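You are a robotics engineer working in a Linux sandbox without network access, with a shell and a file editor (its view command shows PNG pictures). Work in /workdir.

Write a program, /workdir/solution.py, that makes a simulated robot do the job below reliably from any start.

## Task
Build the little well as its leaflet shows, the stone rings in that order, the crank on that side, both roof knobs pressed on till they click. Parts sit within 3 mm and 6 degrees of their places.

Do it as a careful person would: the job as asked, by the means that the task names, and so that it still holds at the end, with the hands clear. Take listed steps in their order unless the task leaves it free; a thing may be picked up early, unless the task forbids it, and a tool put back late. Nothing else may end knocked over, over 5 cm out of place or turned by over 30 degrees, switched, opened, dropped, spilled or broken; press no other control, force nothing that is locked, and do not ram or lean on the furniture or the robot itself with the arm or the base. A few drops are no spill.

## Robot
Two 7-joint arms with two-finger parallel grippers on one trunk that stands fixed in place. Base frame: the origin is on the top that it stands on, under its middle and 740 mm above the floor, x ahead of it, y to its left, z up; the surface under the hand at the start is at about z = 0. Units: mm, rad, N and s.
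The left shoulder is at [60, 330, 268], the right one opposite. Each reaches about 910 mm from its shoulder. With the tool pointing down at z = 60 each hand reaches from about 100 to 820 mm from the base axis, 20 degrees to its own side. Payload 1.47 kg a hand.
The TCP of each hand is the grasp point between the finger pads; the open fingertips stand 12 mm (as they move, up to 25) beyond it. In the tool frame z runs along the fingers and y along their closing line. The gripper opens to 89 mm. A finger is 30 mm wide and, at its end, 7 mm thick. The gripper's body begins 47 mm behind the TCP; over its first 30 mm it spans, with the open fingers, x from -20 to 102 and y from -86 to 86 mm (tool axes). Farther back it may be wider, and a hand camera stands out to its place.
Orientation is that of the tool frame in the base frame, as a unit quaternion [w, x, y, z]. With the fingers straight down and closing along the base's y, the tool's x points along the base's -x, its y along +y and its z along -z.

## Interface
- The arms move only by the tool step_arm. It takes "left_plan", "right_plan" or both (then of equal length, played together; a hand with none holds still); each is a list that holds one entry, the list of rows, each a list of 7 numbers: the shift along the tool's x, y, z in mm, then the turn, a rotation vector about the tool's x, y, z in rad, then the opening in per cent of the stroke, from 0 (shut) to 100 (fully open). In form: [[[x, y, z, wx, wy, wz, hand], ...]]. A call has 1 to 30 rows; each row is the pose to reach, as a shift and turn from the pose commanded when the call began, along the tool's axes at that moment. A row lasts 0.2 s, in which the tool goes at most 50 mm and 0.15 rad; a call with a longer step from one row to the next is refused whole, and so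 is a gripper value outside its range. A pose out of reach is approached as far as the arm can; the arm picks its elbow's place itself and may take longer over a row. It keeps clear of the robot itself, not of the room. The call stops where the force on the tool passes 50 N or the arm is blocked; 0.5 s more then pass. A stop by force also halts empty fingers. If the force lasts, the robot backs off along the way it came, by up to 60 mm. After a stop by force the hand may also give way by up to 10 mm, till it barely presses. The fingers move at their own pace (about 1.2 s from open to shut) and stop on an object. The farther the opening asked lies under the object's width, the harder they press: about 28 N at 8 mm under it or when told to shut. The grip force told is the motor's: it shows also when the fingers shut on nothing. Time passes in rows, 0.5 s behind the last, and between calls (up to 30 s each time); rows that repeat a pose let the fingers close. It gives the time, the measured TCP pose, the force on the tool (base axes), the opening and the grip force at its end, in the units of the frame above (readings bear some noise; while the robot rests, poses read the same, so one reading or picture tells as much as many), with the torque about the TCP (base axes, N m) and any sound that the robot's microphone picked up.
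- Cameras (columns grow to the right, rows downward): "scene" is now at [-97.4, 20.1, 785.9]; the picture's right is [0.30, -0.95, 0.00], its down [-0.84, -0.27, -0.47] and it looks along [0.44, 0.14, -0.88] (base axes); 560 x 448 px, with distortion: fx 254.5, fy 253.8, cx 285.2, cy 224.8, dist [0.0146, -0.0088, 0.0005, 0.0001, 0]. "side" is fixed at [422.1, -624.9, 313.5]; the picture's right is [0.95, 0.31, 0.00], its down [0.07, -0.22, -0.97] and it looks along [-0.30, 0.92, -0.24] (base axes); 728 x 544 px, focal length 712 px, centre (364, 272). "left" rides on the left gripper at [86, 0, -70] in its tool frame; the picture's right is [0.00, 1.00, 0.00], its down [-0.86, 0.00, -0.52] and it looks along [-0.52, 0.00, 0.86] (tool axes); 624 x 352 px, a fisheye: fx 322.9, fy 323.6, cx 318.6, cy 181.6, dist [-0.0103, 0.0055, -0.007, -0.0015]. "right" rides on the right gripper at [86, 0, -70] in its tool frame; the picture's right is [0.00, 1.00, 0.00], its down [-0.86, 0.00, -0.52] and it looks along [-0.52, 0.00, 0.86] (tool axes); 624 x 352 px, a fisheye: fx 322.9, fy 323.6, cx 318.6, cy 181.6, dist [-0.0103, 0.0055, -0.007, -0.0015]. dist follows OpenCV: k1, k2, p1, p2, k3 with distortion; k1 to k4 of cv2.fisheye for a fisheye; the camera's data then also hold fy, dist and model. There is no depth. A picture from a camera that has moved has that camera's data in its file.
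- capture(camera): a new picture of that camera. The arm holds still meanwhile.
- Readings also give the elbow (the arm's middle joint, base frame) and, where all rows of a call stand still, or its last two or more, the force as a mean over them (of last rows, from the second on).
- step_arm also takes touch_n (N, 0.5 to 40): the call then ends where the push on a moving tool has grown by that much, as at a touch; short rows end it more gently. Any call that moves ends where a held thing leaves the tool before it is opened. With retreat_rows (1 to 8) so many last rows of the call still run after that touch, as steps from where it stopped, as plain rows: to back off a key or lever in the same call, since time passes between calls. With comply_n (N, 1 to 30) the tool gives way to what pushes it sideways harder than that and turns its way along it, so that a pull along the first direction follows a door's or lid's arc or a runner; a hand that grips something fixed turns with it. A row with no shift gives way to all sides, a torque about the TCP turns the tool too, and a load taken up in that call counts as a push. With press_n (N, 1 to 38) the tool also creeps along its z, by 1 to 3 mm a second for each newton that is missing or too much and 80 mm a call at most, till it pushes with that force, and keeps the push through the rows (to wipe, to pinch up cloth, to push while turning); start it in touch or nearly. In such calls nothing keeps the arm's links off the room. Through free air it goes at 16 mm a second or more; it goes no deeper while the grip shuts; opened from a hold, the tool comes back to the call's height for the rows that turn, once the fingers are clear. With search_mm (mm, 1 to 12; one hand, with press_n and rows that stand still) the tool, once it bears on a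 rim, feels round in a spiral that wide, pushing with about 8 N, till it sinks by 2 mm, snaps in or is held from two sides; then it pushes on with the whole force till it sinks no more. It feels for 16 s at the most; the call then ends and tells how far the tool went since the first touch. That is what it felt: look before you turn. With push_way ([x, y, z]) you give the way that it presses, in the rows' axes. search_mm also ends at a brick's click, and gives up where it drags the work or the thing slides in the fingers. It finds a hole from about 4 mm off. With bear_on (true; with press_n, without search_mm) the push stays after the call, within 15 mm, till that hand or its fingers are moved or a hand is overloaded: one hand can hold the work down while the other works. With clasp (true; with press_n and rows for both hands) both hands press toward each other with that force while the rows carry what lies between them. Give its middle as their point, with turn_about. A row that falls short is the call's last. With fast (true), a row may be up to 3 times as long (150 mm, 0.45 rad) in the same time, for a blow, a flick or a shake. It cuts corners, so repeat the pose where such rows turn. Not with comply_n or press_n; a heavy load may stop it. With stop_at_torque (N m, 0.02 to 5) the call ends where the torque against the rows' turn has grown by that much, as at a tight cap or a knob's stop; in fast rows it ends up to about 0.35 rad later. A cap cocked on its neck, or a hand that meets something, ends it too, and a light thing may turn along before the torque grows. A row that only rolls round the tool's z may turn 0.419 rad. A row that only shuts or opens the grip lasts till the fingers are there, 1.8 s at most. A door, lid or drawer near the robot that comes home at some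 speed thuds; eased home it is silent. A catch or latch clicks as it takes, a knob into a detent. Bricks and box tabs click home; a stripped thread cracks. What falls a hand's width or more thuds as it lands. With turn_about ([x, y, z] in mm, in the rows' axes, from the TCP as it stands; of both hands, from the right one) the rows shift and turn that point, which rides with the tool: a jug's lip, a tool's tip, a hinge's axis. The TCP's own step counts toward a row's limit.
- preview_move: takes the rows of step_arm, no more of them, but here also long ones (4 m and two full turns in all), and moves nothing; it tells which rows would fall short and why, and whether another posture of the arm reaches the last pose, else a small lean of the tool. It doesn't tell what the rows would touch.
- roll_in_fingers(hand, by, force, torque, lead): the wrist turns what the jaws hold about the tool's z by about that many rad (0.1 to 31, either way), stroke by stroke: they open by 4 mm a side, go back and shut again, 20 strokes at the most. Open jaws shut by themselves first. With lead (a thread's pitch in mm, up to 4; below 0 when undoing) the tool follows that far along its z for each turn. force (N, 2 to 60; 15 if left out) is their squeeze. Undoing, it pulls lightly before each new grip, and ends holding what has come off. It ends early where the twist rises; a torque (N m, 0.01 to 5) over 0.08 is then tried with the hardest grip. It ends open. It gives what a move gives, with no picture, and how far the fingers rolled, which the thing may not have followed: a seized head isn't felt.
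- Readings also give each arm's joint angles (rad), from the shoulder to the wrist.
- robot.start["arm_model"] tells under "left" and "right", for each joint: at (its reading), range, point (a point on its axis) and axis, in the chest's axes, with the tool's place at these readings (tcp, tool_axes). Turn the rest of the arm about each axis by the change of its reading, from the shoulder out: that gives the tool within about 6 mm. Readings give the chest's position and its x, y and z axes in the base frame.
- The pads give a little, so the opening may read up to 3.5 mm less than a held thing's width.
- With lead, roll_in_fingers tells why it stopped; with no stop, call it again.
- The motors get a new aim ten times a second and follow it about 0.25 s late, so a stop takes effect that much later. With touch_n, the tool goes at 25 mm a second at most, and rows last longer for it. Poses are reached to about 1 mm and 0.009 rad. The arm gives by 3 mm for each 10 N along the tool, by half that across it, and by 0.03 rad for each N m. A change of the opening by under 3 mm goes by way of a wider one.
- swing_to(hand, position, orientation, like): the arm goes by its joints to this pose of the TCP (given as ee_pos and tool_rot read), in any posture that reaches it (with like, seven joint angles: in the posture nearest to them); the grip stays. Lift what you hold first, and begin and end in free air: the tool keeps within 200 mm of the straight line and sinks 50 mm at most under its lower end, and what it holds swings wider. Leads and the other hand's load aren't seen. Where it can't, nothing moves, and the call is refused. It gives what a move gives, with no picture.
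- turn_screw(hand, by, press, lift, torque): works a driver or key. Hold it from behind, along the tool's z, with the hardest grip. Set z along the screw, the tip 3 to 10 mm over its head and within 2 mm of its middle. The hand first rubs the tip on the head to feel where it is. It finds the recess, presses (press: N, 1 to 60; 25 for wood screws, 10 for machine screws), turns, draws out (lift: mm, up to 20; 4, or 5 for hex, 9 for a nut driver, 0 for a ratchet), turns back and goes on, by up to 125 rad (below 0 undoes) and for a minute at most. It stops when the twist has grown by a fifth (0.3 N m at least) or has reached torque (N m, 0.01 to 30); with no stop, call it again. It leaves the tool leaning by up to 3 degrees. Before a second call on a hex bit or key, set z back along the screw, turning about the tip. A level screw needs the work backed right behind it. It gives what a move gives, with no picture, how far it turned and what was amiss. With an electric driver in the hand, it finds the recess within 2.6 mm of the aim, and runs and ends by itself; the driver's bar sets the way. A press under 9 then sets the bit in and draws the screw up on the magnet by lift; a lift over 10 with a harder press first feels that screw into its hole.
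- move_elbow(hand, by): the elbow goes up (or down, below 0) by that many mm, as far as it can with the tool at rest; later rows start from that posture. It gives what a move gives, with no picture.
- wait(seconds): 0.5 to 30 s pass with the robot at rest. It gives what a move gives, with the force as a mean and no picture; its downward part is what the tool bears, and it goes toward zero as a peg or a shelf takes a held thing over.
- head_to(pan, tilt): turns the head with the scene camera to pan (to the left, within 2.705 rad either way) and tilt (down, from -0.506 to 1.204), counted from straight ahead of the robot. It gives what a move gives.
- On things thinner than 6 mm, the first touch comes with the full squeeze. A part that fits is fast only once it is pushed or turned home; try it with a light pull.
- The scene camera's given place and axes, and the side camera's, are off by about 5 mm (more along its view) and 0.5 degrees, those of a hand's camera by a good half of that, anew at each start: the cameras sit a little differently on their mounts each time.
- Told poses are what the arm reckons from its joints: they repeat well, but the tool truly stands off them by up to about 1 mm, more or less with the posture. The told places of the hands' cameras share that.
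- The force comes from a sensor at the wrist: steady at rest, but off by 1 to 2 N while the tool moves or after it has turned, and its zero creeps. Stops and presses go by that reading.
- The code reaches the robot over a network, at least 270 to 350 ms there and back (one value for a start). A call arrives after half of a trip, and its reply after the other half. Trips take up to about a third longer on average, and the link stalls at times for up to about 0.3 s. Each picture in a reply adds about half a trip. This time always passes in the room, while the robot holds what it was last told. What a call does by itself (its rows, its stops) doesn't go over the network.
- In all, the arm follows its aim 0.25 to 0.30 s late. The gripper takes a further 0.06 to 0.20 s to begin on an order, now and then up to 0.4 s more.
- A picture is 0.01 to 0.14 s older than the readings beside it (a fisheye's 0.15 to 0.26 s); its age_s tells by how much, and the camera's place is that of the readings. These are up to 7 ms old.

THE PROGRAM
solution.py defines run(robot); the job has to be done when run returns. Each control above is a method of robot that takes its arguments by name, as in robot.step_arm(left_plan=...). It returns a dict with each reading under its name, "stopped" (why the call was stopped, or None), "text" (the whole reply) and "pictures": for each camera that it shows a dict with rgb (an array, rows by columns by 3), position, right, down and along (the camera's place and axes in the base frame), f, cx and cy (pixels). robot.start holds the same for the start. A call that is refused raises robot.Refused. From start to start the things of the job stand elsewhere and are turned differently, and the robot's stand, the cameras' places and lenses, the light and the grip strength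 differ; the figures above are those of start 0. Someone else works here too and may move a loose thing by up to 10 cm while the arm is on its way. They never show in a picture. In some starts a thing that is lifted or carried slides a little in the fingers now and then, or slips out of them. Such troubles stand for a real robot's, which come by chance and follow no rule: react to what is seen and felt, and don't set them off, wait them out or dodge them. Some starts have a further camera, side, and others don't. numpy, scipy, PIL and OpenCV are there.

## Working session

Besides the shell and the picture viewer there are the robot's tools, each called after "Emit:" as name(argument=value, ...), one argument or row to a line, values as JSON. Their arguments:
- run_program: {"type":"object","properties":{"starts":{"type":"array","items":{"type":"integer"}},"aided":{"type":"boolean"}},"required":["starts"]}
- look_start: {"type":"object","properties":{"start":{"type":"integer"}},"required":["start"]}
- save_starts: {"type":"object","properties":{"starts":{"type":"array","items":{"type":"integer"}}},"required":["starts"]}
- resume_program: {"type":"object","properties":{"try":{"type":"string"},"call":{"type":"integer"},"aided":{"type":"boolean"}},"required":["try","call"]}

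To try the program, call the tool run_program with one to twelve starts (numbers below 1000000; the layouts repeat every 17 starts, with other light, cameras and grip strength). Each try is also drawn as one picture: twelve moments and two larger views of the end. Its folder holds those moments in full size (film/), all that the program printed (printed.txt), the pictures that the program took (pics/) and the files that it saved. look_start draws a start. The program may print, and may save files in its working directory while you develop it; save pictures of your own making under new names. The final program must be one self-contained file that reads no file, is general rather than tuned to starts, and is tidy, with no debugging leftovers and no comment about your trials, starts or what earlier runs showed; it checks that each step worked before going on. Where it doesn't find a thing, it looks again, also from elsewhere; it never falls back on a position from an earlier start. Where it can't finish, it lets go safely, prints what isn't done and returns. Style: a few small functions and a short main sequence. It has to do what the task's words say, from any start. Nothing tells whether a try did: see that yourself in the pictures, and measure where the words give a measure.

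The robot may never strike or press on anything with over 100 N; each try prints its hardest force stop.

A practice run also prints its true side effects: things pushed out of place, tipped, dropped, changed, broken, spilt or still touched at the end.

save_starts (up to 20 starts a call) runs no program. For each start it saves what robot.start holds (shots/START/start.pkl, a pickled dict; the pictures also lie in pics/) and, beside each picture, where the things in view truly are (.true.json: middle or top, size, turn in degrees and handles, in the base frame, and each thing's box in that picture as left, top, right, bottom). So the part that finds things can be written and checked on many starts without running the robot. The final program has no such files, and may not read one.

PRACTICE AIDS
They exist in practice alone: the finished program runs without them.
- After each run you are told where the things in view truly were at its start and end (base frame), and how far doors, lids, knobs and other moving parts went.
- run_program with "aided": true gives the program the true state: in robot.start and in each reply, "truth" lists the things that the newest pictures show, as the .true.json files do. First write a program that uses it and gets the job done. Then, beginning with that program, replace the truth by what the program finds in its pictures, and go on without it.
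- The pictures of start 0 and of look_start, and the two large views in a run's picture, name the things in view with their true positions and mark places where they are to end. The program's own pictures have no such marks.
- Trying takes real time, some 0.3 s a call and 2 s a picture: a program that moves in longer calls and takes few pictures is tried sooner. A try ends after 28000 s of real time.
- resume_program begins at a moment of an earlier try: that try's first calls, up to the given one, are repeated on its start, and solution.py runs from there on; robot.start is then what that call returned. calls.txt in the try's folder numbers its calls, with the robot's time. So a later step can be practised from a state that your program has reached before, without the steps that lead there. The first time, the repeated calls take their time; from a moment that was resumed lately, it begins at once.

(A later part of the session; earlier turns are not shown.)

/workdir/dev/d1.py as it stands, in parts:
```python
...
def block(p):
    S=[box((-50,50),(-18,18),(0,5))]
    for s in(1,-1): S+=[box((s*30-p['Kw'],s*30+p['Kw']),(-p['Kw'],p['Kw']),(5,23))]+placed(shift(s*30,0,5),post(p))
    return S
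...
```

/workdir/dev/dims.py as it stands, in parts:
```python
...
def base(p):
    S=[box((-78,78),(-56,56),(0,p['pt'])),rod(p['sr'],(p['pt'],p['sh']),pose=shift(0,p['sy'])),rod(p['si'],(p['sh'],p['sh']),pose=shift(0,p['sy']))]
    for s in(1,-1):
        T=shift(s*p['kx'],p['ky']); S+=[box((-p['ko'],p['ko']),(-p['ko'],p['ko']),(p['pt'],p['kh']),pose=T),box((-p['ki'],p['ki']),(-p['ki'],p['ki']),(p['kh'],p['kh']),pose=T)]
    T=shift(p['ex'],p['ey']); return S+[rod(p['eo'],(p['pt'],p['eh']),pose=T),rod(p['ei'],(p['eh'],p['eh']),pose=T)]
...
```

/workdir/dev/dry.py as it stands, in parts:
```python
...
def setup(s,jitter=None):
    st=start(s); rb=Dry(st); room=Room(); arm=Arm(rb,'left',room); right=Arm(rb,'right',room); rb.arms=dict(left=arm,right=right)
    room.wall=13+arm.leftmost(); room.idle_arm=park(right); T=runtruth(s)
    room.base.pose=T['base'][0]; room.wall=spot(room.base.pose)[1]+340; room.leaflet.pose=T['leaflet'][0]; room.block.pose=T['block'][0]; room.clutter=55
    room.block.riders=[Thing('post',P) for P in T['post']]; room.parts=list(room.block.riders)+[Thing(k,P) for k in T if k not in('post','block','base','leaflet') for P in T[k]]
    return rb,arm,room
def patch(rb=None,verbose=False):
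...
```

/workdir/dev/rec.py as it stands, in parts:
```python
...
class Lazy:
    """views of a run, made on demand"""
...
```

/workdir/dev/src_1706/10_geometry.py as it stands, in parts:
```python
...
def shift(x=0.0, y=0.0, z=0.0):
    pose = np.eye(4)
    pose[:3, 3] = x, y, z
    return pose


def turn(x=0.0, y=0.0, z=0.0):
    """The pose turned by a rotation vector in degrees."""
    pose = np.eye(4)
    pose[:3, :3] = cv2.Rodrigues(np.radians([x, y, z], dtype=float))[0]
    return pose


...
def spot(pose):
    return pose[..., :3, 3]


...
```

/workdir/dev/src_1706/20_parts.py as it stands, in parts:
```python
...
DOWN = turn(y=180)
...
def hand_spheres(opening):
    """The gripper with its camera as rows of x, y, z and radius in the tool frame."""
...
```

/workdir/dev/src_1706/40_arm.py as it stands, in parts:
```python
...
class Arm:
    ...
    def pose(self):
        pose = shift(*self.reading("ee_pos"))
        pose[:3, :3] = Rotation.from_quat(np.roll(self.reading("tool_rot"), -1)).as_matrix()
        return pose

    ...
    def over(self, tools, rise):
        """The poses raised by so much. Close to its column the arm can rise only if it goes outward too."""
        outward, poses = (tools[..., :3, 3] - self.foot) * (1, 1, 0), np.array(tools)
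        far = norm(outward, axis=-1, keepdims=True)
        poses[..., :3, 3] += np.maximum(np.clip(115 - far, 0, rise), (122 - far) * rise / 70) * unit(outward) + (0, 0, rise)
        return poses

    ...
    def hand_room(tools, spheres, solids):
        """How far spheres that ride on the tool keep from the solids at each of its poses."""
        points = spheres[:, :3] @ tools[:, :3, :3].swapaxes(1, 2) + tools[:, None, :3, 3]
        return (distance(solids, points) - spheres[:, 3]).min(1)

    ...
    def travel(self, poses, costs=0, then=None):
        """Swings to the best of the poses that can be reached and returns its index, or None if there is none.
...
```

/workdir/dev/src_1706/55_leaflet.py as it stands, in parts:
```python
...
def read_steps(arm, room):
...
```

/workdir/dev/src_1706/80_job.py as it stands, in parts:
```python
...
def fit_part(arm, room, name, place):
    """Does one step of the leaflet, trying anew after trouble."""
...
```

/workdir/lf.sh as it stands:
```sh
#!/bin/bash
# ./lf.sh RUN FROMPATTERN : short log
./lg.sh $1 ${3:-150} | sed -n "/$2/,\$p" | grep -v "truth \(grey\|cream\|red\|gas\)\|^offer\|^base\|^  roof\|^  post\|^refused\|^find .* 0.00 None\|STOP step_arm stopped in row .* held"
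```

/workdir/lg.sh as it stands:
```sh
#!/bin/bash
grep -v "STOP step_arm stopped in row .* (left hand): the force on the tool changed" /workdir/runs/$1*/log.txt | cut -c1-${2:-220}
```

```bash
cd /workdir; for d in runs/038_*; do echo "$d clicks: $(grep -c -i 'TEXT.*\(click\|snap\)' $d/log.txt) pops: $(grep -c -i 'TEXT.*pop' $d/log.txt) thuds: $(grep -c -i 'TEXT.*thud' $d/log.txt) $(grep '^lean' $d/log.txt | tr '\n' ' ') $(grep '^rings' $d/log.txt| tr '\n' ' ') $(grep '^crank' $d/log.txt| tr '\n' ' ')"; done; grep -h "TROUBLE\|FAILED\|DEVIATION\|lift fell\|^drag\|^set down" runs/038_*/log.txt | cut -c1-170; grep -h -i "TEXT" runs/038_start170/log.txt
```

```text
runs/038_start170 clicks: 2 pops: 0 thuds: 0 lean 0.75  rings [0.02 0.05 0.01 0.15] [-0.05  0.01 -0.04 -1.  ]  crank [0.19 0.01] 
runs/038_start171 clicks: 2 pops: 0 thuds: 0 lean 0.85  rings [0.01 0.03 0.01 0.14] [-0.06 -0.   -0.05 -1.  ]  crank [0.17 0.01] 
runs/038_start172 clicks: 2 pops: 1 thuds: 0 lean 0.90  rings [0.01 0.03 0.   0.14] [-0.09 -0.04 -0.07 -1.  ]  crank [0.18 0.01] 
runs/038_start173 clicks: 2 pops: 0 thuds: 0 lean 1.03  rings [0.   0.03 0.01 0.13] [-0.1  -0.04 -0.08 -1.  ]  crank [0.18 0.02] 
runs/038_start174 clicks: 2 pops: 0 thuds: 0 lean 1.59  rings [0.02 0.04 0.02 0.16] [-0.08 -0.01 -0.06 -1.  ]  crank [0.19 0.01] 
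runs/038_start175 clicks: 2 pops: 0 thuds: 0 lean 0.77  rings [0.02 0.03 0.02 0.13] [-0.08 -0.02 -0.07 -1.  ]  crank [0.17 0.01] 
runs/038_start176 clicks: 2 pops: 0 thuds: 0 lean 2.73  rings [-0.    0.02 -0.    0.13] [-0.1  -0.04 -0.08 -1.  ]  crank [0.17 0.01] 
runs/038_start177 clicks: 2 pops: 0 thuds: 0 lean 1.29  rings [-0.    0.02  0.    0.14] [-0.11 -0.05 -0.08 -1.  ]  crank [0.17 0.01] 
runs/038_start178 clicks: 2 pops: 0 thuds: 0 lean 1.84  rings [0.01 0.03 0.01 0.15] [-0.09 -0.04 -0.07 -1.  ]  crank [0.18 0.01] 
runs/038_start179 clicks: 2 pops: 0 thuds: 0 lean 2.45  rings [-0.01  0.   -0.01  0.13] [-0.13 -0.07 -0.11 -1.  ]  crank [0.16 0.02] 
runs/038_start180 clicks: 2 pops: 0 thuds: 0 lean 2.59  rings [0.01 0.03 0.01 0.17] [-0.07 -0.01 -0.04 -1.  ]  crank [0.21 0.  ] 
runs/038_start181 clicks: 2 pops: 0 thuds: 0 lean 1.49  rings [0.   0.03 0.01 0.14] [-0.06  0.   -0.04 -1.  ]  crank [0.2  0.01] 
set down post [264.72 -39.48   0.  ] tilt 0.00 15.22
TROUBLE touched something on the way to the knob 770.50 [373.1 194.8 137.9]
set down knob [348.3  -38.41   1.09] tilt 14.00 16.98
TROUBLE touched something on the way to the grey ring 238.40 [458.1 -29.5  30.7]
set down post [267.33 -40.08   0.  ] tilt 0.00 16.90
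TROUBLE the red ring slipped out of the fingers 308.10 [258.3 113.9 122.4]
TROUBLE the post slipped out of the fingers 477.40 [268.7 -40.2 189.1]
TROUBLE the post slipped out of the fingers 630.10 [309.  119.6 192.6]
set down knob [407.   -20.34  -0.5 ] tilt 0.00 15.24
set down post [247.   -40.34   0.  ] tilt 0.00 15.68
TROUBLE the roof slipped out of the fingers 1161.40 [303.  200.  218.1]
TROUBLE touched something on the way to the grey ring 110.60 [310.9 -26.8  30.9]
TROUBLE the grey ring isn't between the fingers 197.70 [437.9 -86.3  24.2]
TROUBLE the red ring slipped out of the fingers 296.00 [229.5 109.  121. ]
TROUBLE the grey ring slipped out of the fingers 210.60 [276.1  38.5  95.9]
TROUBLE the roof isn't between the fingers 530.60 [224.3 426.9  57.1]
  TEXT heard: snap
  TEXT heard: snap
```

View /workdir/runs/038_start175/film.png

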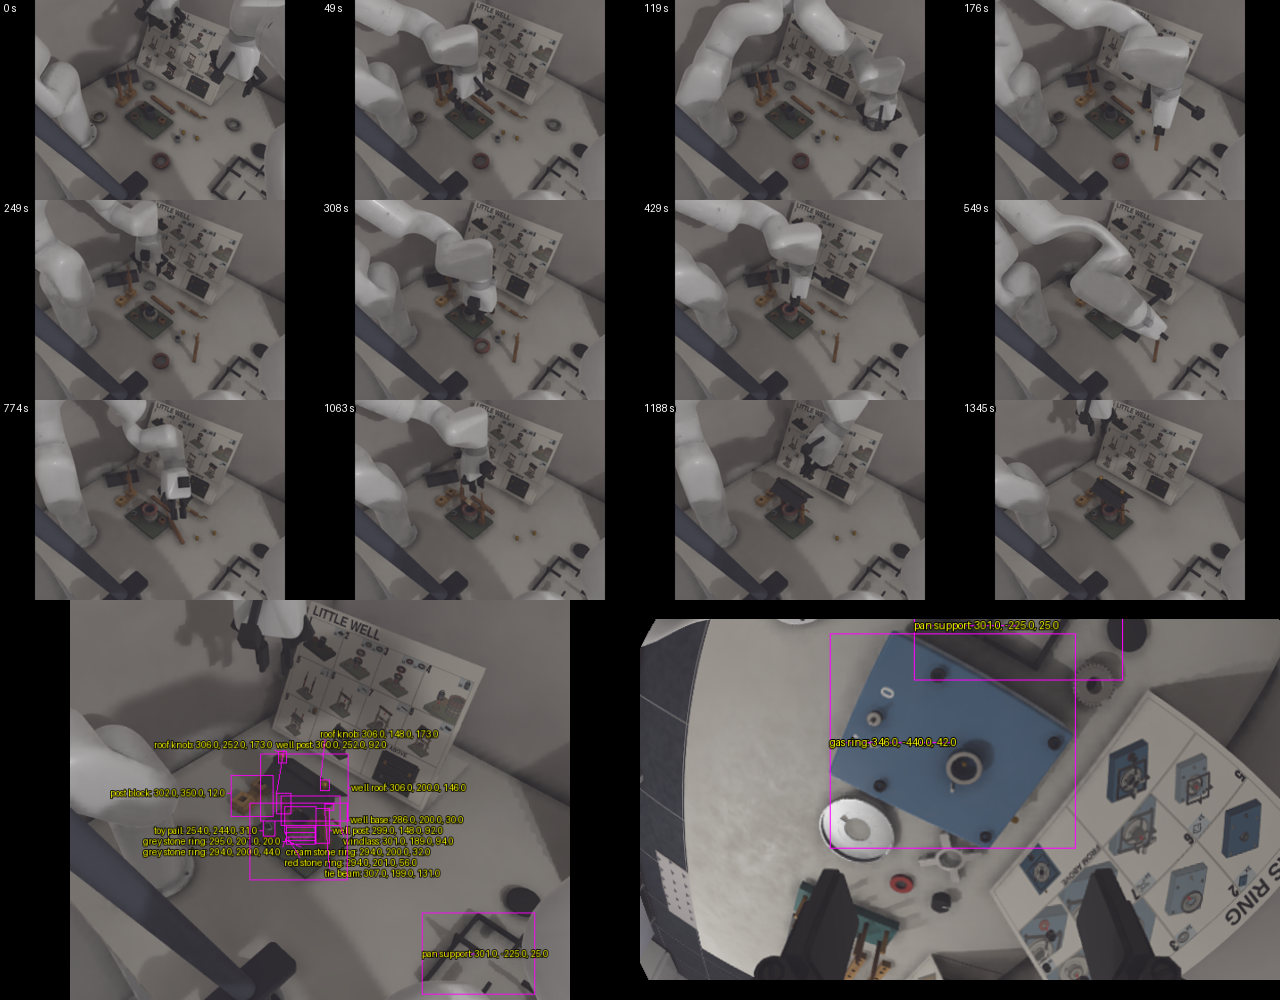

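```bash
cd /workdir; ./lf.sh 038_start172 "STEP 10" 200 | head -80; grep -n -i "TEXT" runs/038_start172/log.txt
```

```text
== STEP 10 knob clock 611.90 cpu 133.37 call 312
hold knob cost 6.77 ready True lean 8.00 [-0.3  -1.1  29.83]
look knob 0.59 [ 0.37 -0.97  0.  ] other 0.59 [480.84 -21.21   0.     0.     0.     0.  ]
between 0.59 of 0.71 1.00 [-0.01  0.29  0.01] hold [  5.24   6.82 -74.87]
shut 14.80 spin -0.00
hold firm 0.57 [-0.82  0.36 -0.29] slid 0.57 [-0.42 -0.42 -1.62] 
hold firm 0.62 [ 0.09  0.04 -0.33] slid 0.63 [ 0.15 -0.03 -1.21] 
  TEXT heard: snap
insert [0. 0.] short 0.71 of 7 foot [ 0.47 -0.47]
check 0.66 1.61 [ 0.22  0.79  0.16  0.29  0.7  -0.  ]
== STEP 11 knob clock 668.40 cpu 146.00 call 341
hold knob cost 149.05 ready False lean 42.00 [ 4.93 -0.   31.6 ]
look knob 0.00 [0. 0. 0.] other 0.00 None
hunch knob 0 0.16 [278.   309.95  22.16  -1.5   44.38   3.25]
above 0.25 [265.67 325.7   30.14 -72.54  62.34  77.91]
examined 4 views [(np.float64(0.11), 89), (np.float64(0.11), 85), (np.float64(0.1), 93), (np.float64(0.1), 83), (np.float64(0.09), 110), (np.float64(0.09), 108), (np.float64(0.09), 80), (np.float64(0.
find knob [True] 0 0.11 [249.   327.45  26.68  -8.95  88.87   9.48]
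hunch knob 1 0.61 [370.83 194.44   0.     0.     0.     0.  ]
above 0.60 [370.59 194.19   0.     0.     0.     0.  ]
examined 4 views [(np.float64(0.59), 0), (np.float64(0.59), 0), (np.float64(0.59), 0), (np.float64(0.28), 116), (np.float64(0.28), 116), (np.float64(0.27), 116), (np.float64(0.27), 116), (np.float64(0
find knob [True] 1 0.59 [370.81 194.33   0.     0.     0.   180.  ]
hold knob cost 117.16 ready True lean 32.00 [ 1.95 -0.   32.13]
look knob 0.53 [-0.05 -0.24  0.  ] other 0.53 [370.76 194.08   0.     0.     0.     0.  ]
  TEXT heard: pop
TROUBLE touched something on the way to the knob 770.50 [373.1 194.8 137.9]
hunch knob 0 0.53 [370.76 194.08   0.     0.     0.     0.  ]
above 0.65 [370.99 194.45   0.     0.     0.     0.  ]
examined 4 views [(np.float64(0.59), 0), (np.float64(0.59), 0), (np.float64(0.59), 0), (np.float64(0.26), 116), (np.float64(0.26), 116), (np.float64(0.25), 116), (np.float64(0.24), 116), (np.float64(0
find knob [True] 0 0.59 [370.81 194.13   0.     0.     0.   180.  ]
hold knob cost 135.30 ready False lean 42.00 [-4.93  0.   31.6 ]
look knob 0.65 [-0.65  0.65  0.  ] other 0.66 [371.48 193.48   0.     0.     0.    -0.  ]
between 0.62 of 0.77 1.00 [ 0.16 -0.91 -0.08] hold [-0. 42.  0.]
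shut 14.30 spin -0.00
hold firm 0.82 [0.16 0.43 0.19] slid 0.84 [ 1.   -0.81  0.28] 
set down knob [348.3  -38.41   1.09] tilt 14.00 16.98
hunch knob 1 0.66 [349.41 -37.82   0.     0.     0.     0.  ]
above 0.66 [349.39 -38.06   0.     0.     0.     0.  ]
examined 4 views [(np.float64(0.58), 0), (np.float64(0.58), 0), (np.float64(0.58), 0), (np.float64(0.28), 116), (np.float64(0.25), 116), (np.float64(0.25), 116), (np.float64(0.24), 116), (np.float64(0
find knob [True] 1 0.58 [349.03 -37.83   0.     0.     0.   180.  ]
hold knob cost 4.64 ready True lean 8.00 [-0.   -1.14 29.83]
look knob 0.60 [0.28 0.14 0.  ] other 0.60 [348.74 -37.96   0.     0.     0.     0.  ]
between 0.56 of 0.69 1.00 [-0.1  -0.45  0.02] hold [ -6.28  -6.28 -89.84]
shut 14.30 spin -0.00
hold firm 0.57 [-0.72 -0.07 -0.58] slid 0.63 [-1.11  0.45 -3.3 ] 
hold firm 0.56 [ 0.31 -0.09 -0.61] slid 0.62 [-0.25  0.67 -2.9 ] 
  TEXT heard: snap
insert [0. 0.] short 1.14 of 7 foot [ 0.71 -0.07]
check 0.58 1.85 [ 0.02 -0.06  0.9  -0.42 -1.45  0.  ]
lean 0.90
END 939.60 238.89
162:  TEXT heard: snap
182:  TEXT heard: pop
209:  TEXT heard: snap
```

```bash
cd /workdir; for s in 176 179 180; do echo $s; grep "^  roof\|^lean\|== STEP 9\|== STEP 1[01]" runs/038_start$s/log.txt; done; ls runs/038_start176
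```

```text
176
== STEP 9 roof clock 641.30 cpu 142.54 call 331
== STEP 10 knob clock 692.00 cpu 149.88 call 362
  roof 0.55 1.78 [  -0.63   20.89  127.22    0.     -0.97 -179.68]
  roof 0.51 1.68 [  -0.22   21.25  127.31   -0.14   -0.76 -179.94]
== STEP 11 knob clock 754.20 cpu 163.28 call 393
  roof 0.42 1.66 [   0.4    19.26  127.03   -0.09    0.26 -179.83]
  roof 0.51 1.57 [ -2.62  18.95 127.14   0.34   0.16 179.82]
lean 2.73
179
== STEP 9 roof clock 563.50 cpu 125.34 call 277
== STEP 10 knob clock 617.40 cpu 132.52 call 308
  roof 0.43 1.79 [ -0.17  20.59 127.09  -0.56  -0.27   0.11]
  roof 0.43 1.78 [ -0.22  20.94 127.36  -0.52  -0.36   0.  ]
== STEP 11 knob clock 677.00 cpu 145.13 call 340
  roof 0.43 1.68 [ -1.71  18.82 127.09  -0.2   -0.1   -0.12]
  roof 0.43 1.60 [ -1.81  18.42 126.98  -0.17  -0.13  -0.09]
lean 2.45
180
== STEP 9 roof clock 622.10 cpu 148.88 call 299
== STEP 10 knob clock 724.40 cpu 158.93 call 366
  roof 0.58 1.85 [  -1.61   21.64  126.92   -0.23   -0.85 -179.85]
  roof 0.58 1.72 [  -1.76   21.61  127.08    0.05   -0.47 -179.91]
== STEP 11 knob clock 784.60 cpu 171.33 call 397
  roof 0.75 1.25 [ -1.31  22.35 126.82  -0.84   0.16 179.97]
  roof 0.72 1.18 [  -1.19   21.63  126.87    0.91   -0.29 -179.65]
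lean 2.59
all.pks
calls.txt
exam.pks
film
film.png
log.txt
pics
printed.txt
record.pks
solution.py
state0.pkl
state1.pkl
state10.pkl
state11.pkl
state2.pkl
state3.pkl
state4.pkl
state5.pkl
state6.pkl
state7.pkl
state8.pkl
state9.pkl
```

```bash
cd /workdir; grep -l -i "heard:.*pop" runs/*/log.txt; sed -n 176,186p runs/038_start172/log.txt | cut -c1-250; grep -n "^3[5-9][0-9] \|^40[0-9] " runs/038_start172/calls.txt | cut -c1-200 | sed -n 10,50p
```

```text
runs/017_start9/log.txt
runs/023_start53/log.txt
runs/038_start172/log.txt
above 0.60 [370.59 194.19   0.     0.     0.     0.  ]
examined 4 views [(np.float64(0.59), 0), (np.float64(0.59), 0), (np.float64(0.59), 0), (np.float64(0.28), 116), (np.float64(0.28), 116), (np.float64(0.27), 116), (np.float64(0.27), 116), (np.float64(0.25), 116)]
find knob [True] 1 0.59 [370.81 194.33   0.     0.     0.   180.  ]
offer knob 134.89 knob 0.00
hold knob cost 117.16 ready True lean 32.00 [ 1.95 -0.   32.13]
look knob 0.53 [-0.05 -0.24  0.  ] other 0.53 [370.76 194.08   0.     0.     0.     0.  ]
  TEXT heard: pop
TROUBLE touched something on the way to the knob 770.50 [373.1 194.8 137.9]
hunch knob 0 0.53 [370.76 194.08   0.     0.     0.     0.  ]
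above 0.65 [370.99 194.45   0.     0.     0.     0.  ]
examined 4 views [(np.float64(0.59), 0), (np.float64(0.59), 0), (np.float64(0.59), 0), (np.float64(0.26), 116), (np.float64(0.26), 116), (np.float64(0.25), 116), (np.float64(0.24), 116), (np.float64(0.24), 86)]
359:359 721.0 s swing_to
360:360 721.3 s capture
361:361 726.6 s swing_to
362:362 727.0 s capture
363:363 729.8 s swing_to
364:364 731.1 s swing_to
365:365 731.5 s capture
366:366 734.8 s swing_to
367:367 737.0 s swing_to
368:368 737.4 s capture
369:369 741.7 s swing_to
370:370 745.0 s swing_to
371:371 745.3 s capture
372:372 752.7 s step_arm
373:373 760.6 s swing_to
374:374 762.6 s swing_to
375:375 764.1 s step_arm
376:376 764.5 s capture
377:377 768.4 s step_arm
378:378 770.5 s step_arm
379:379 771.9 s step_arm
380:380 778.6 s swing_to
381:381 778.9 s capture
382:382 784.5 s swing_to
383:383 784.8 s capture
384:384 786.9 s swing_to
385:385 788.3 s swing_to
386:386 788.7 s capture
387:387 792.8 s swing_to
388:388 796.0 s swing_to
389:389 796.3 s capture
390:390 809.4 s swing_to
391:391 810.9 s swing_to
392:392 812.2 s step_arm
393:393 812.6 s capture
394:394 815.7 s step_arm
395:395 821.8 s step_arm
396:396 822.1 s capture
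397:397 824.1 s step_arm
398:398 824.5 s capture
399:399 827.4 s step_arm
```

```bash
cd /workdir; ls runs/038_start172/pics | sed -n '1,4p;$p'; ls runs/038_start172/pics | wc -l; ls runs/038_start172/film; grep -n -B6 -A8 "heard:.*pop" runs/023_start53/log.txt | cut -c1-200; grep -n -B6 -A12 "heard:.*pop" runs/017_start9/log.txt | cut -c1-200; cat dev/rec.py
```

```text
000_left.json
000_left.png
000_right.json
000_right.png
494_left.png
244
00_0s.png
01_25s.png
02_83s.png
03_141s.png
04_181s.png
05_229s.png
06_287s.png
07_357s.png
08_445s.png
09_612s.png
10_761s.png
11_940s.png
228-  roof 0.38 1.68 [ -0.13  19.55 127.04  -0.6    0.01  -0.22]
229-check 0.45 1.53 [0.76 0.9  0.07 0.38 0.08 0.  ]
230-== STEP 11 knob clock 728.40 cpu 120.90 call 401
231-offer knob 36.75 knob 0.00
232-hold knob cost 36.75 ready True lean 32.00 [ 1.95 -0.   32.13]
233-look knob 0.45 [-0.39  2.4   0.  ] other 0.45 [371.02 195.1    0.     0.     0.     0.  ]
234:  TEXT heard: pop
235-between 0.49 1.00 [-1.39 -0.77  0.05] hold [ -49.61    0.   -173.03]
236-shut 14.40 spin -0.00
237-    truth-mine in tool [ 2.37 -0.32 -1.52] yaw  tilt 3
238-    truth-mine in tool [ 2.08 -0.33 -1.23] yaw  tilt 3
239-hold firm 0.54 [ 0.15 -1.29  0.21] slid 0.55 [ 0.41 -0.25  2.46] 
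240-hold firm 0.49 [-0.09  0.13  0.18] slid 0.51 [-0.12  0.12  2.89] 
241-base 0.35 0.26 [-1.66 -1.51  0.23 -0.62]
242-  roof 0.38 1.67 [ -0.51  18.98 127.01  -0.05   0.    -0.59]
65-  STOP step_arm stopped in row 5 (left hand): the force on the tool changed by as much as was asked; the commanded pose now li
66-press 4 short 6.37 [ 0.2 -0.2  0.7] t
67-  STOP step_arm stopped in row 5 (left hand): the force on the tool changed by as much as was asked; the commanded pose now li
68-press 8 short 6.27 [ 0.2 -0.1  0.5] t
69-  STOP step_arm stopped in row 9 (left hand): the force on the tool changed by as much as was asked; the commanded pose now li
70-press 14 short 4.07 [-0.3  0.8  1.2] t
71:  TEXT heard: pop
72-  STOP step_arm stopped in row 9 (left hand): the force on the tool changed by as much as was asked; the commanded pose now li
73-press 20 short 4.17 [-0.3  0.   2.9] t
74-  TEXT heard: snap
75-press 28 short 3.17 [-1.2  2.3 23.1] p
76-home short 3.17 [-1.2  2.3 23.1]
77-check 0.45 0.80 [-1.8   4.48  3.87  0.   -0.   -0.06]
import sys; sys.path.insert(0,'/workdir/dev')
from data import *
def items(d):
    if os.path.exists(d+'/record.pkl'): return pickle.load(open(d+'/record.pkl','rb'))
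    f=open(d+'/record.pks','rb'); out=[]
    while f.peek(1): out.append(pickle.load(f))
    return out
def record(run,only=None):
    d=glob.glob('/workdir/runs/%s*'%run)[0]; s=int(d.split('start')[-1])%17
    arm=Arm(FakeRobot(start(s)),'left',None); out=[]
    for tag,name,(pic,rd,me),extra in items(d):
        if only and name not in only: continue
        a=Arm.__new__(Arm); a.__dict__.update(arm.__dict__); a.reply=rd; a.mount_error=me
        v=View(pic,a); v.tag,v.name,v.extra,v.pic=tag,name,extra,pic; out.append(v)
    return out
def zoom(v,centre,half=(80,60),sc=4,solids=(),screens=(),cols=((0,0,255),(0,255,0),(255,0,0))):
    im=bright(v.pic['rgb'][...,::-1].copy()) if hasattr(v,'pic') else bgr(v)
    im=cv2.resize(im,None,fx=sc,fy=sc,interpolation=cv2.INTER_CUBIC)
    for S_,c in zip(solids,cols): draw(im,v,S_,c,sc,screens)
    u,w=(v.project(np.array(centre,float))*sc).astype(int); hx,hy=half[0]*sc,half[1]*sc
    im=cv2.copyMakeBorder(im,hy*3,hy*3,hx*3,hx*3,cv2.BORDER_CONSTANT)
    return im[w+2*hy:w+4*hy,u+2*hx:u+4*hx][::-1,::-1].copy()
def tile(ims,cols=3,f='/workdir/dev/m.png'):
    h=max(i.shape[0] for i in ims); w=max(i.shape[1] for i in ims); rows=(len(ims)+cols-1)//cols
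    out=np.zeros((rows*h,cols*w,3),np.uint8)
    for k,i in enumerate(ims): out[k//cols*h:k//cols*h+i.shape[0],k%cols*w:k%cols*w+i.shape[1]]=i
    cv2.imwrite(f,out)
def every(run):
    d=glob.glob('/workdir/runs/%s*'%run)[0]; s=int(d.split('start')[-1])%17
    room=Room(); arm=Arm(FakeRobot(start(s)),'left',room); out=[]; f=open(d+'/all.pks','rb')
    while f.peek(1):
        pic,rd,me=pickle.load(f)
        a=Arm.__new__(Arm); a.__dict__.update(arm.__dict__); a.reply=rd; a.mount_error=me
        v=View(pic,a); v.pic=pic; v.truth=rd.get('truth'); out.append(v)
    return out
def state(run,k):
    d=glob.glob('/workdir/runs/%s*'%run)[0]; s=pickle.load(open(d+'/state%d.pkl'%k,'rb'))
    room=Room(); arm=Arm(FakeRobot(s['start']),'left',room)
    arm.mount_error, arm.aim, arm.grip = s['mount'], s['aim'], s['grip']
    room.wall, room.wall_strength, room.clutter, room.idle_arm = s['wall'], 9, s['clutter'], [Solid(*x) for x in s['idle']]
    room.base.pose, room.leaflet.pose, room.block.pose = s['poses']
    room.parts = [Thing(n, p) for n, p, *_ in s['parts']]
    room.base.riders, room.block.riders = ([t for t, x in zip(room.parts, s['parts']) if x[k]] for k in (2, 3))
    return arm,room,[(n, Place(*p)) for n, p in s['steps']]
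class Lazy:
    """views of a run, made on demand"""
    def __init__(s,run):
        d=glob.glob('/workdir/runs/%s*'%run)[0]; n=int(d.split('start')[-1])%17
        s.arm=Arm(FakeRobot(start(n)),'left',Room()); s.f=open(d+'/all.pks','rb'); s.at=[]; s.rd=[]
        while s.f.peek(1):
            s.at.append(s.f.tell()); s.rd.append(pickle.load(s.f)[1])
    def __len__(s): return len(s.at)
    def __getitem__(s,k):
        s.f.seek(s.at[k]); pic,rd,me=pickle.load(s.f)
        a=Arm.__new__(Arm); a.__dict__.update(s.arm.__dict__); a.reply=rd; a.mount_error=me
        v=View(pic,a); v.pic=pic; v.truth=rd.get('truth'); return v
def stream(d,only):
    s=int(d.split('start')[-1])%17; arm=Arm(FakeRobot(start(s)),'left',None); arm.robot=None; f=open(d+'/record.pks','rb')
    while f.peek(1):
        try: tag,name,(pic,rd,me),extra=pickle.load(f)
        except Exception: return
        if name in only:
            a=Arm.__new__(Arm); a.__dict__.update(arm.__dict__); a.reply=rd; a.mount_error=me
            v=View(pic,a); v.tag,v.name,v.extra,v.pic,v.truth=tag,name,extra,pic,rd.get('truth') or []; yield v
```

```bash
cd /workdir/dev; export OMP_NUM_THREADS=1 OPENBLAS_NUM_THREADS=1; cat > a5.py <<'P'
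from rec import *
L=Lazy('023_start53')
for k in range(len(L)-14,len(L)):
    rd=L.rd[k]; t=rd.get('truth') or []
    t=t['things'] if isinstance(t,dict) else t
    print(k,rd['clock'],np.array(rd['left_ee_pos']),[(x['name'][-5:],x['centre'],x['tilt']) for x in t if 'knob' in x['name'] or 'roof' in x['name']])
L=Lazy('038_start172')
for k in range(len(L)-26,len(L)):
    rd=L.rd[k]; print(k,rd['clock'],np.array(rd['left_ee_pos']),np.array(rd['left_tool_rot']),rd['left_gripper_width'])
P
python3 a5.py; ls ../runs/023_start53 ../runs/038_start172/pics | grep -i json | tail -3
```

```text
100 686.6 [483.7 -20.9  95.6] [(' roof', [307.0, 200.0, 146.0], 0), (' knob', [482.0, -21.0, 9.0], 0), (' knob', [372.0, 194.0, 9.0], 0)]
101 692.0 [481.2 -22.2  29.9] [(' roof', [307.0, 200.0, 146.0], 0), (' knob', [482.0, -21.0, 9.0], 0), (' knob', [372.0, 194.0, 9.0], 0)]
102 695.4 [481.2 -21.   30.1] [(' roof', [307.0, 200.0, 146.0], 0), (' knob', [481.0, -21.0, 9.0], 0), (' knob', [372.0, 194.0, 9.0], 0)]
103 702.8 [306.  161.8 217.6] [(' roof', [307.0, 200.0, 146.0], 0), (' knob', [306.0, 161.0, 197.0], 0), (' knob', [372.0, 194.0, 9.0], 0)]
104 706.7 [304.6 341.7 218.2] [(' roof', [307.0, 200.0, 146.0], 0), (' knob', [305.0, 342.0, 197.0], 0), (' knob', [372.0, 194.0, 9.0], 0)]
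105 722.2 [307.  160.4 223.8] [(' roof', [306.0, 200.0, 146.0], 0), (' knob', [306.0, 252.0, 173.0], 0), (' knob', [372.0, 194.0, 9.0], 0)]
106 726.1 [306.5 341.1 223.5] [(' roof', [306.0, 200.0, 146.0], 0), (' knob', [306.0, 252.0, 173.0], 0), (' knob', [372.0, 194.0, 9.0], 0)]
107 737.2 [373.7 192.5 158.7] [(' roof', [306.0, 200.0, 146.0], 0), (' knob', [306.0, 252.0, 173.0], 0), (' knob', [372.0, 194.0, 9.0], 0)]
108 745.0 [373.  195.2  32.3] [(' roof', [306.0, 200.0, 146.0], 0), (' knob', [306.0, 252.0, 173.0], 0), (' knob', [372.0, 194.0, 9.0], 0)]
109 748.2 [371.9 194.1  32.2] [(' roof', [306.0, 200.0, 146.0], 0), (' knob', [306.0, 252.0, 173.0], 0), (' knob', [372.0, 194.0, 9.0], 0)]
110 756.2 [309.1  56.7 220.1] [(' roof', [306.0, 200.0, 146.0], 0), (' knob', [306.0, 252.0, 173.0], 0), (' knob', [310.0, 57.0, 197.0], 3)]
111 760.3 [307.5 237.7 220.2] [(' roof', [306.0, 200.0, 146.0], 0), (' knob', [306.0, 252.0, 173.0], 0), (' knob', [308.0, 238.0, 197.0], 3)]
112 775.5 [308.8  56.5 226.5] [(' roof', [306.0, 200.0, 146.0], 0), (' knob', [306.0, 252.0, 173.0], 0), (' knob', [306.0, 148.0, 173.0], 0)]
113 779.4 [307.5 236.3 227.2] [(' roof', [306.0, 200.0, 146.0], 0), (' knob', [306.0, 252.0, 173.0], 0), (' knob', [306.0, 148.0, 173.0], 0)]
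92 721.0 [376.  194.6 169.9] [-0.    0.99  0.    0.14] 28.8
93 726.6 [360.9 173.9 186.9] [-0.02  0.95 -0.27  0.17] 28.8
94 731.1 [381.4 188.1 101.9] [-0.    0.97 -0.26 -0.01] 28.8
95 737.0 [389.7 210.7  99. ] [-0.09  0.53  0.84 -0.1 ] 28.8
96 745.0 [390.6 177.4  99.4] [-0.09 -0.53  0.84  0.1 ] 28.8
97 764.1 [372.5 194.5 158.4] [ 0.    0.96  0.   -0.28] 19.9
98 778.6 [413.6 200.2 183.2] [-0.23  0.51  0.83  0.01] 19.9
99 784.5 [394.8 186.   99.4] [-0.13  0.88  0.46 -0.04] 19.9
100 788.3 [389.8 211.4  98.9] [-0.09  0.53  0.84 -0.1 ] 19.9
101 796.0 [390.8 177.2  99.3] [-0.09 -0.53  0.84  0.1 ] 19.9
102 812.2 [375.5 193.7 157.6] [-0.36  0.    0.93 -0.  ] 28.8
103 821.8 [376.3 193.3  31.9] [-0.36 -0.    0.93  0.  ] 28.8
104 824.1 [376.2 193.3  31.7] [-0.36 -0.    0.93  0.  ] 14.3
105 827.4 [376.5 193.5 151.4] [-0.36 -0.    0.93 -0.  ] 14.3
106 849.3 [383.6 -39.5 165.3] [-0.27  0.    0.96 -0.  ] 28.8
107 854.9 [383.  -57.7 133.8] [-0.26  0.25  0.93  0.07] 28.8
108 862.5 [366.2 -57.4  99. ] [-0.14  0.97  0.22 -0.01] 29.1
109 866.7 [349.5 -26.3 102.4] [ 0.01  0.71  0.71 -0.01] 28.8
110 872.1 [349.4 -50.  102.3] [ 0.01 -0.71  0.71  0.  ] 28.8
111 889.5 [349.2 -37.3  95.7] [-0.05  0.71 -0.7  -0.05] 29.1
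112 895.7 [348.7 -36.8  30.1] [-0.05  0.71 -0.7  -0.05] 28.8
113 898.0 [348.7 -36.8  30.2] [-0.05  0.71 -0.7  -0.05] 14.3
114 907.1 [305.6  58.9 216.7] [-0.    1.    0.   -0.07] 14.3
115 911.8 [305.7 238.3 218.7] [-0.    1.    0.   -0.07] 14.3
116 928.9 [303.9  57.9 217.5] [-0.    1.    0.   -0.06] 29.1
117 932.8 [303.8 237.8 218.9] [ 0.    1.    0.   -0.06] 29.1
481_left.json
491_left.json
494_left.json
```

View /workdir/runs/038_start172/film.png

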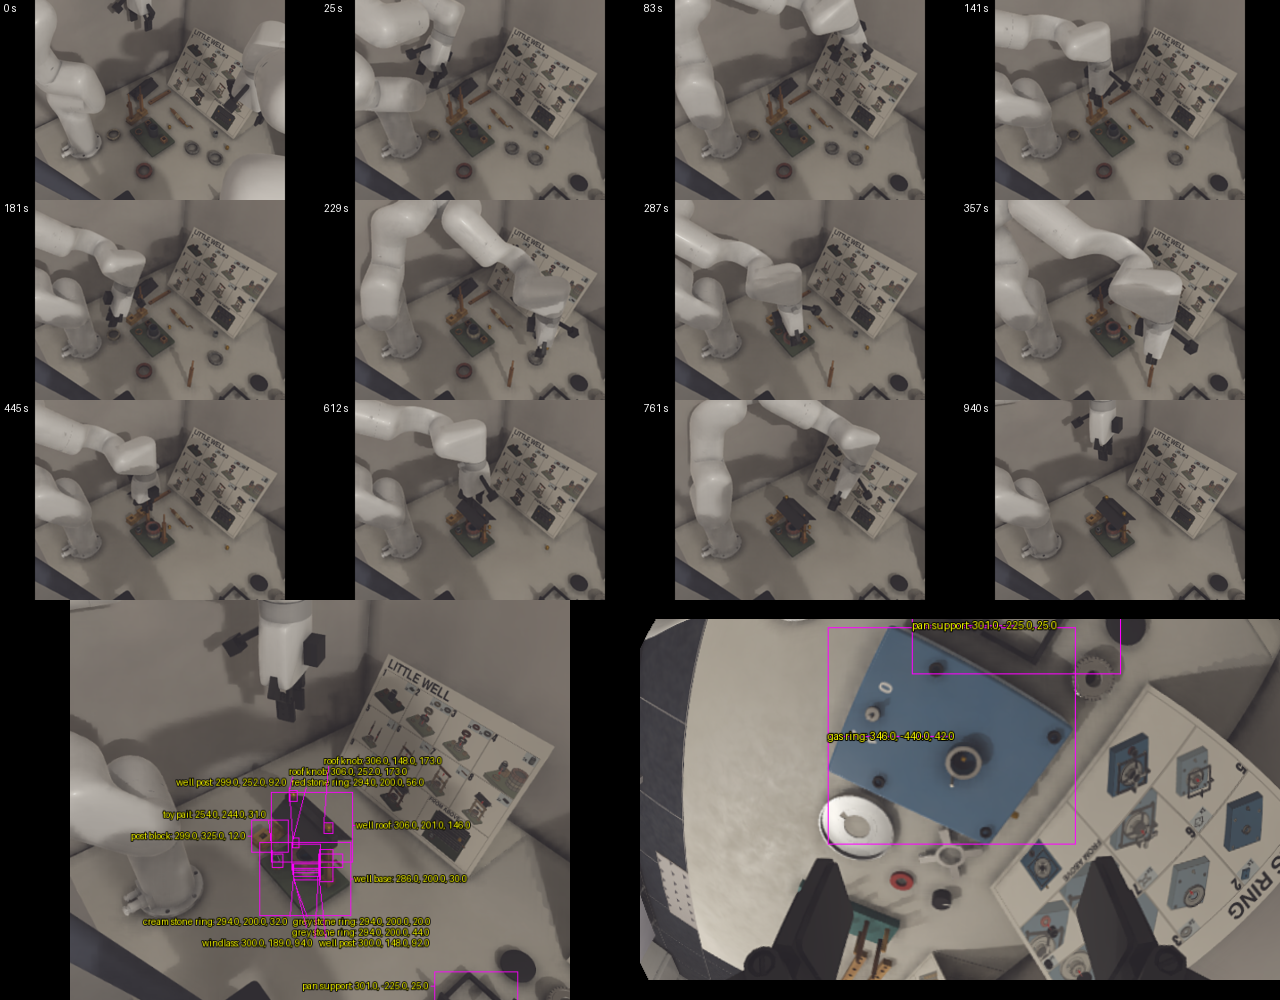

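```bash
cd /workdir; for s in 170 171 172 173 174 175 176 177 178 179 180 181; do echo "$s $(sed -n '/== STEP 10/,$p' runs/038_start$s/log.txt | grep '^base\|^  roof' | tail -n 4 | tr -s ' ' | tr '\n' '|' | cut -c1-260)"; done; for d in runs/038_*; do echo "$d $(grep '^hold knob' $d/log.txt | cut -c10-45 | tr '\n' '|')"; done
```

```text
170 base 0.40 0.67 [-0.98 0.9 -0.13 0.05]| roof 0.39 1.76 [ 0.55 19.71 127.58 -0.07 0.14 179.8 ]|base 0.46 0.62 [ 0.02 -0.55 -0.16 0.09]| roof 0.46 1.68 [ 0.47 20.38 127.61 -0.05 0.3 179.89]|
171 base 0.38 0.65 [-1.48 0.6 -0.01 -0.12]| roof 0.52 1.77 [ 0.19 20.48 127.5 -0.05 0.56 179.87]|base 0.49 0.65 [ 0.75 -0.31 -0.14 0.06]| roof 0.48 1.68 [ -0.38 20.54 127.29 0.26 -0.26 -179.93]|
172 base 0.54 0.66 [ 0.59 -1.98 -0.06 -0.11]| roof 0.53 1.79 [ -0.5 20.29 127.4 -0.53 0.06 -0.03]|base 0.51 0.66 [-0.08 0.03 -0.11 -0.08]| roof 0.52 1.71 [ -0.41 20.36 127.38 -0.42 0.03 0.2 ]|
173 base 0.45 0.74 [ 2.37 -1.64 0.06 0.33]| roof 0.42 1.54 [ 0.66 20.43 127.73 -0.29 -0.02 -179.93]|base 0.41 0.74 [-0.24 -0.11 -0.14 0.23]| roof 0.40 1.62 [ 0.48 20.74 127. 0.54 -0.29 179.85]|
174 base 0.45 0.43 [ 0.8 -0.15 -0.15 0.4 ]| roof 0.49 1.67 [ 0.19 21.41 127.56 -0.17 0.26 179.34]|base 0.44 0.45 [0.04 2.56 0.05 0.02]| roof 0.47 1.62 [ 0.05 19.06 127.52 0.08 -0.17 179.37]|
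175 base 0.54 0.69 [-0.61 0.91 -0.14 0.32]| roof 0.58 1.66 [ -0.7 20.59 127.18 0.42 0.08 0.04]|base 0.53 0.72 [-0.01 -0.02 -0.18 0.04]| roof 0.53 1.59 [ -0.74 20.42 127.06 0.37 0.05 -0.11]|
176 base 0.54 0.45 [-0.54 2.56 0.06 -0.03]| roof 0.42 1.66 [ 0.4 19.26 127.03 -0.09 0.26 -179.83]|base 0.54 0.45 [ 2.57 -0.06 0.13 0.34]| roof 0.51 1.57 [ -2.62 18.95 127.14 0.34 0.16 179.82]|
177 base 0.45 0.73 [-0.5 1.19 -0.06 0.52]| roof 0.46 1.73 [ 0.83 20.86 127.62 0.2 -0.1 0.03]|base 0.46 0.80 [ 0.17 -0.3 -0.09 0.17]| roof 0.46 1.69 [ 0.99 21.02 127.28 0.55 0.14 0.04]|
178 base 0.45 0.61 [ 0.29 -0.04 -0.05 0.68]| roof 0.51 1.78 [ -0.02 20.87 127.52 0.31 -0.75 -179.84]|base 0.50 0.59 [-0.3 -0.33 -0.14 0.01]| roof 0.50 1.70 [ 0.14 21.27 127.43 0.19 -0.66 -179.67]|
179 base 0.45 0.46 [1.57 2.01 0.12 0.03]| roof 0.43 1.68 [ -1.71 18.82 127.09 -0.2 -0.1 -0.12]|base 0.41 0.46 [0.1 0.19 0.07 0.1 ]| roof 0.43 1.60 [ -1.81 18.42 126.98 -0.17 -0.13 -0.09]|
180 base 0.56 0.18 [-0.51 -0.29 -0.06 0.3 ]| roof 0.75 1.25 [ -1.31 22.35 126.82 -0.84 0.16 179.97]|base 0.55 0.21 [-0.36 0.4 -0.05 -0.32]| roof 0.72 1.18 [ -1.19 21.63 126.87 0.91 -0.29 -179.65]|
181 base 0.43 0.62 [-0.42 0.72 -0.15 0.29]| roof 0.47 1.75 [ 0.41 20.77 127.7 -0.35 -0.08 -0.32]|base 0.45 0.59 [-0.11 -0.2 -0.06 -0.08]| roof 0.44 1.68 [ 0.6 21.02 127.72 -0.4 -0.05 -0.11]|
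runs/038_start170  cost 6.11 ready True lean 8.00 [-0.| cost 8.42 ready True lean 8.00 [-0.|
runs/038_start171  cost 5.72 ready True lean 8.00 [-0.| cost 6.67 ready True lean 8.00 [-0.|
runs/038_start172  cost 6.77 ready True lean 8.00 [-0.| cost 149.05 ready False lean 42.00 | cost 117.16 ready True lean 32.00 [| cost 135.30 ready False lean 42.00 | cost 4.64 ready True lean 8.00 [-0.|
runs/038_start173  cost 8.69 ready True lean 8.00 [-0.| cost 14.94 ready True lean 16.00 [ |
runs/038_start174  cost 6.18 ready True lean 8.00 [ 0.| cost 7.29 ready True lean 8.00 [ 0.|
runs/038_start175  cost 91.66 ready False lean 16.00 [| cost 1.95 ready True lean 0.00 [-0.| cost 6.27 ready True lean 8.00 [-0.|
runs/038_start176  cost 8.20 ready True lean 8.00 [-0.| cost 8.46 ready True lean 8.00 [ 0.|
runs/038_start177  cost 7.00 ready True lean 8.00 [-0.| cost 8.85 ready True lean 8.00 [-1.|
runs/038_start178  cost 6.16 ready True lean 8.00 [-0.| cost 8.52 ready True lean 8.00 [-0.|
runs/038_start179  cost 7.07 ready True lean 8.00 [ 0.| cost 8.00 ready True lean 8.00 [ 0.|
runs/038_start180  cost 6.10 ready True lean 8.00 [-0.| cost 17.56 ready True lean 16.00 [-|
runs/038_start181  cost 5.95 ready True lean 8.00 [-0.| cost 6.48 ready True lean 8.00 [-0.|
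```

```bash
cd /workdir/dev; export OMP_NUM_THREADS=1 OPENBLAS_NUM_THREADS=1; cat > x7.py <<'P'
# dry: knob steps only, with the clearance to the roof of every pick
from dry import *
import traceback
patch()
_cd=S.come_down
def cd(arm,tool,force):
    if not arm.part and spot(tool)[2]<60:
        rise=spot(arm.aim-tool)[2]; T=np.array([arm.over(tool,r) for r in np.arange(0,rise,1.0)])
        h=hand_spheres(arm.grip); c=arm.hand_room(T,h,[s for p in arm.room.base.riders for s in p.solids]); print('(well %.1f at rise %d)'%(c.min(),c.argmin()),end=' ')
    return _cd(arm,tool,force)
S.come_down=cd
for s in map(int,sys.argv[1:]):
    rb,arm,room=setup(s); steps=read_steps(arm,room)
    for name,place in steps[:10]:
        p=[t for t in room.loose if t.name==name][0]; p.pose=room.base.pose@place.pose; room.base.riders.append(p)
        if p in room.block.riders: room.block.riders.remove(p)
    b=spot(room.base.pose); arm.grip=20
    arm.travel([shift(*b[:2],300)@turn(z=180)@DOWN]); print('layout',s,end=' ')
    try:
        for st in steps[10:]: fit_part(arm,room,*st)
        print('ok',flush=True)
    except Trouble as e: print('FAILED',e)
    except Exception: traceback.print_exc()
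P
(timeout 400 python3 x7.py 0 2 4 6 8 10 12 14 16 > o1.txt 2>&1 & timeout 400 python3 x7.py 1 3 5 7 9 11 13 15 > o2.txt 2>&1; wait); cat o1.txt o2.txt
```

```text
layout 0 [knob lean 8 c 6] (well 42.8 at rise 2) [knob lean 8 c 8] (well 101.5 at rise 46) ok
layout 2 [knob lean 8 c 8] (well 126.8 at rise 15) [knob lean 32 c 188] (well -0.3 at rise 110) ok
layout 4 [knob lean 8 c 6] (well 48.7 at rise 0) [knob lean 8 c 7] (well 194.3 at rise 15) ok
layout 6 [knob lean 8 c 8] (well 169.8 at rise 48) [knob lean 8 c 8] (well 164.9 at rise 48) ok
layout 8 [knob lean 8 c 7] (well 124.4 at rise 0) [knob lean 8 c 8] (well 16.9 at rise 0) ok
layout 10 [knob lean 8 c 7] (well 105.1 at rise 46) [knob lean 8 c 17] (well 2.7 at rise 46) ok
layout 12 [knob lean 8 c 6] (well 22.1 at rise 46) [knob lean 8 c 6] (well 142.3 at rise 46) ok
layout 14 [knob lean 8 c 6] (well 124.6 at rise 7) [knob lean 8 c 7] (well 14.8 at rise 2) ok
layout 16 [knob lean 8 c 7] (well 47.6 at rise 1) [knob lean 32 c 118] (well 0.2 at rise 111) ok
layout 1 [knob lean 8 c 6] (well 39.8 at rise 2) [knob lean 8 c 7] (well 115.1 at rise 46) ok
layout 3 [knob lean 8 c 9] (well 202.3 at rise 15) [knob lean 16 c 17] (well 21.4 at rise 48) ok
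layout 5 [knob lean 8 c 7] (well 47.9 at rise 7) [knob lean 8 c 7] (well 14.3 at rise 46) ok
layout 7 [knob lean 8 c 7] (well 71.7 at rise 2) [knob lean 8 c 7] (well 22.7 at rise 2) ok
layout 9 [knob lean 8 c 8] (well 13.8 at rise 46) [knob lean 8 c 8] (well 158.3 at rise 15) ok
layout 11 [knob lean 8 c 7] (well 53.6 at rise 15) [knob lean 8 c 7] (well 15.6 at rise 46) ok
layout 13 [knob lean 8 c 8] (well 172.8 at rise 15) [knob lean 16 c 25] (well -0.6 at rise 47) ok
layout 15 [knob lean 8 c 7] (well 130.4 at rise 46) [knob lean 32 c 43] (well 9.8 at rise 10) ok
```

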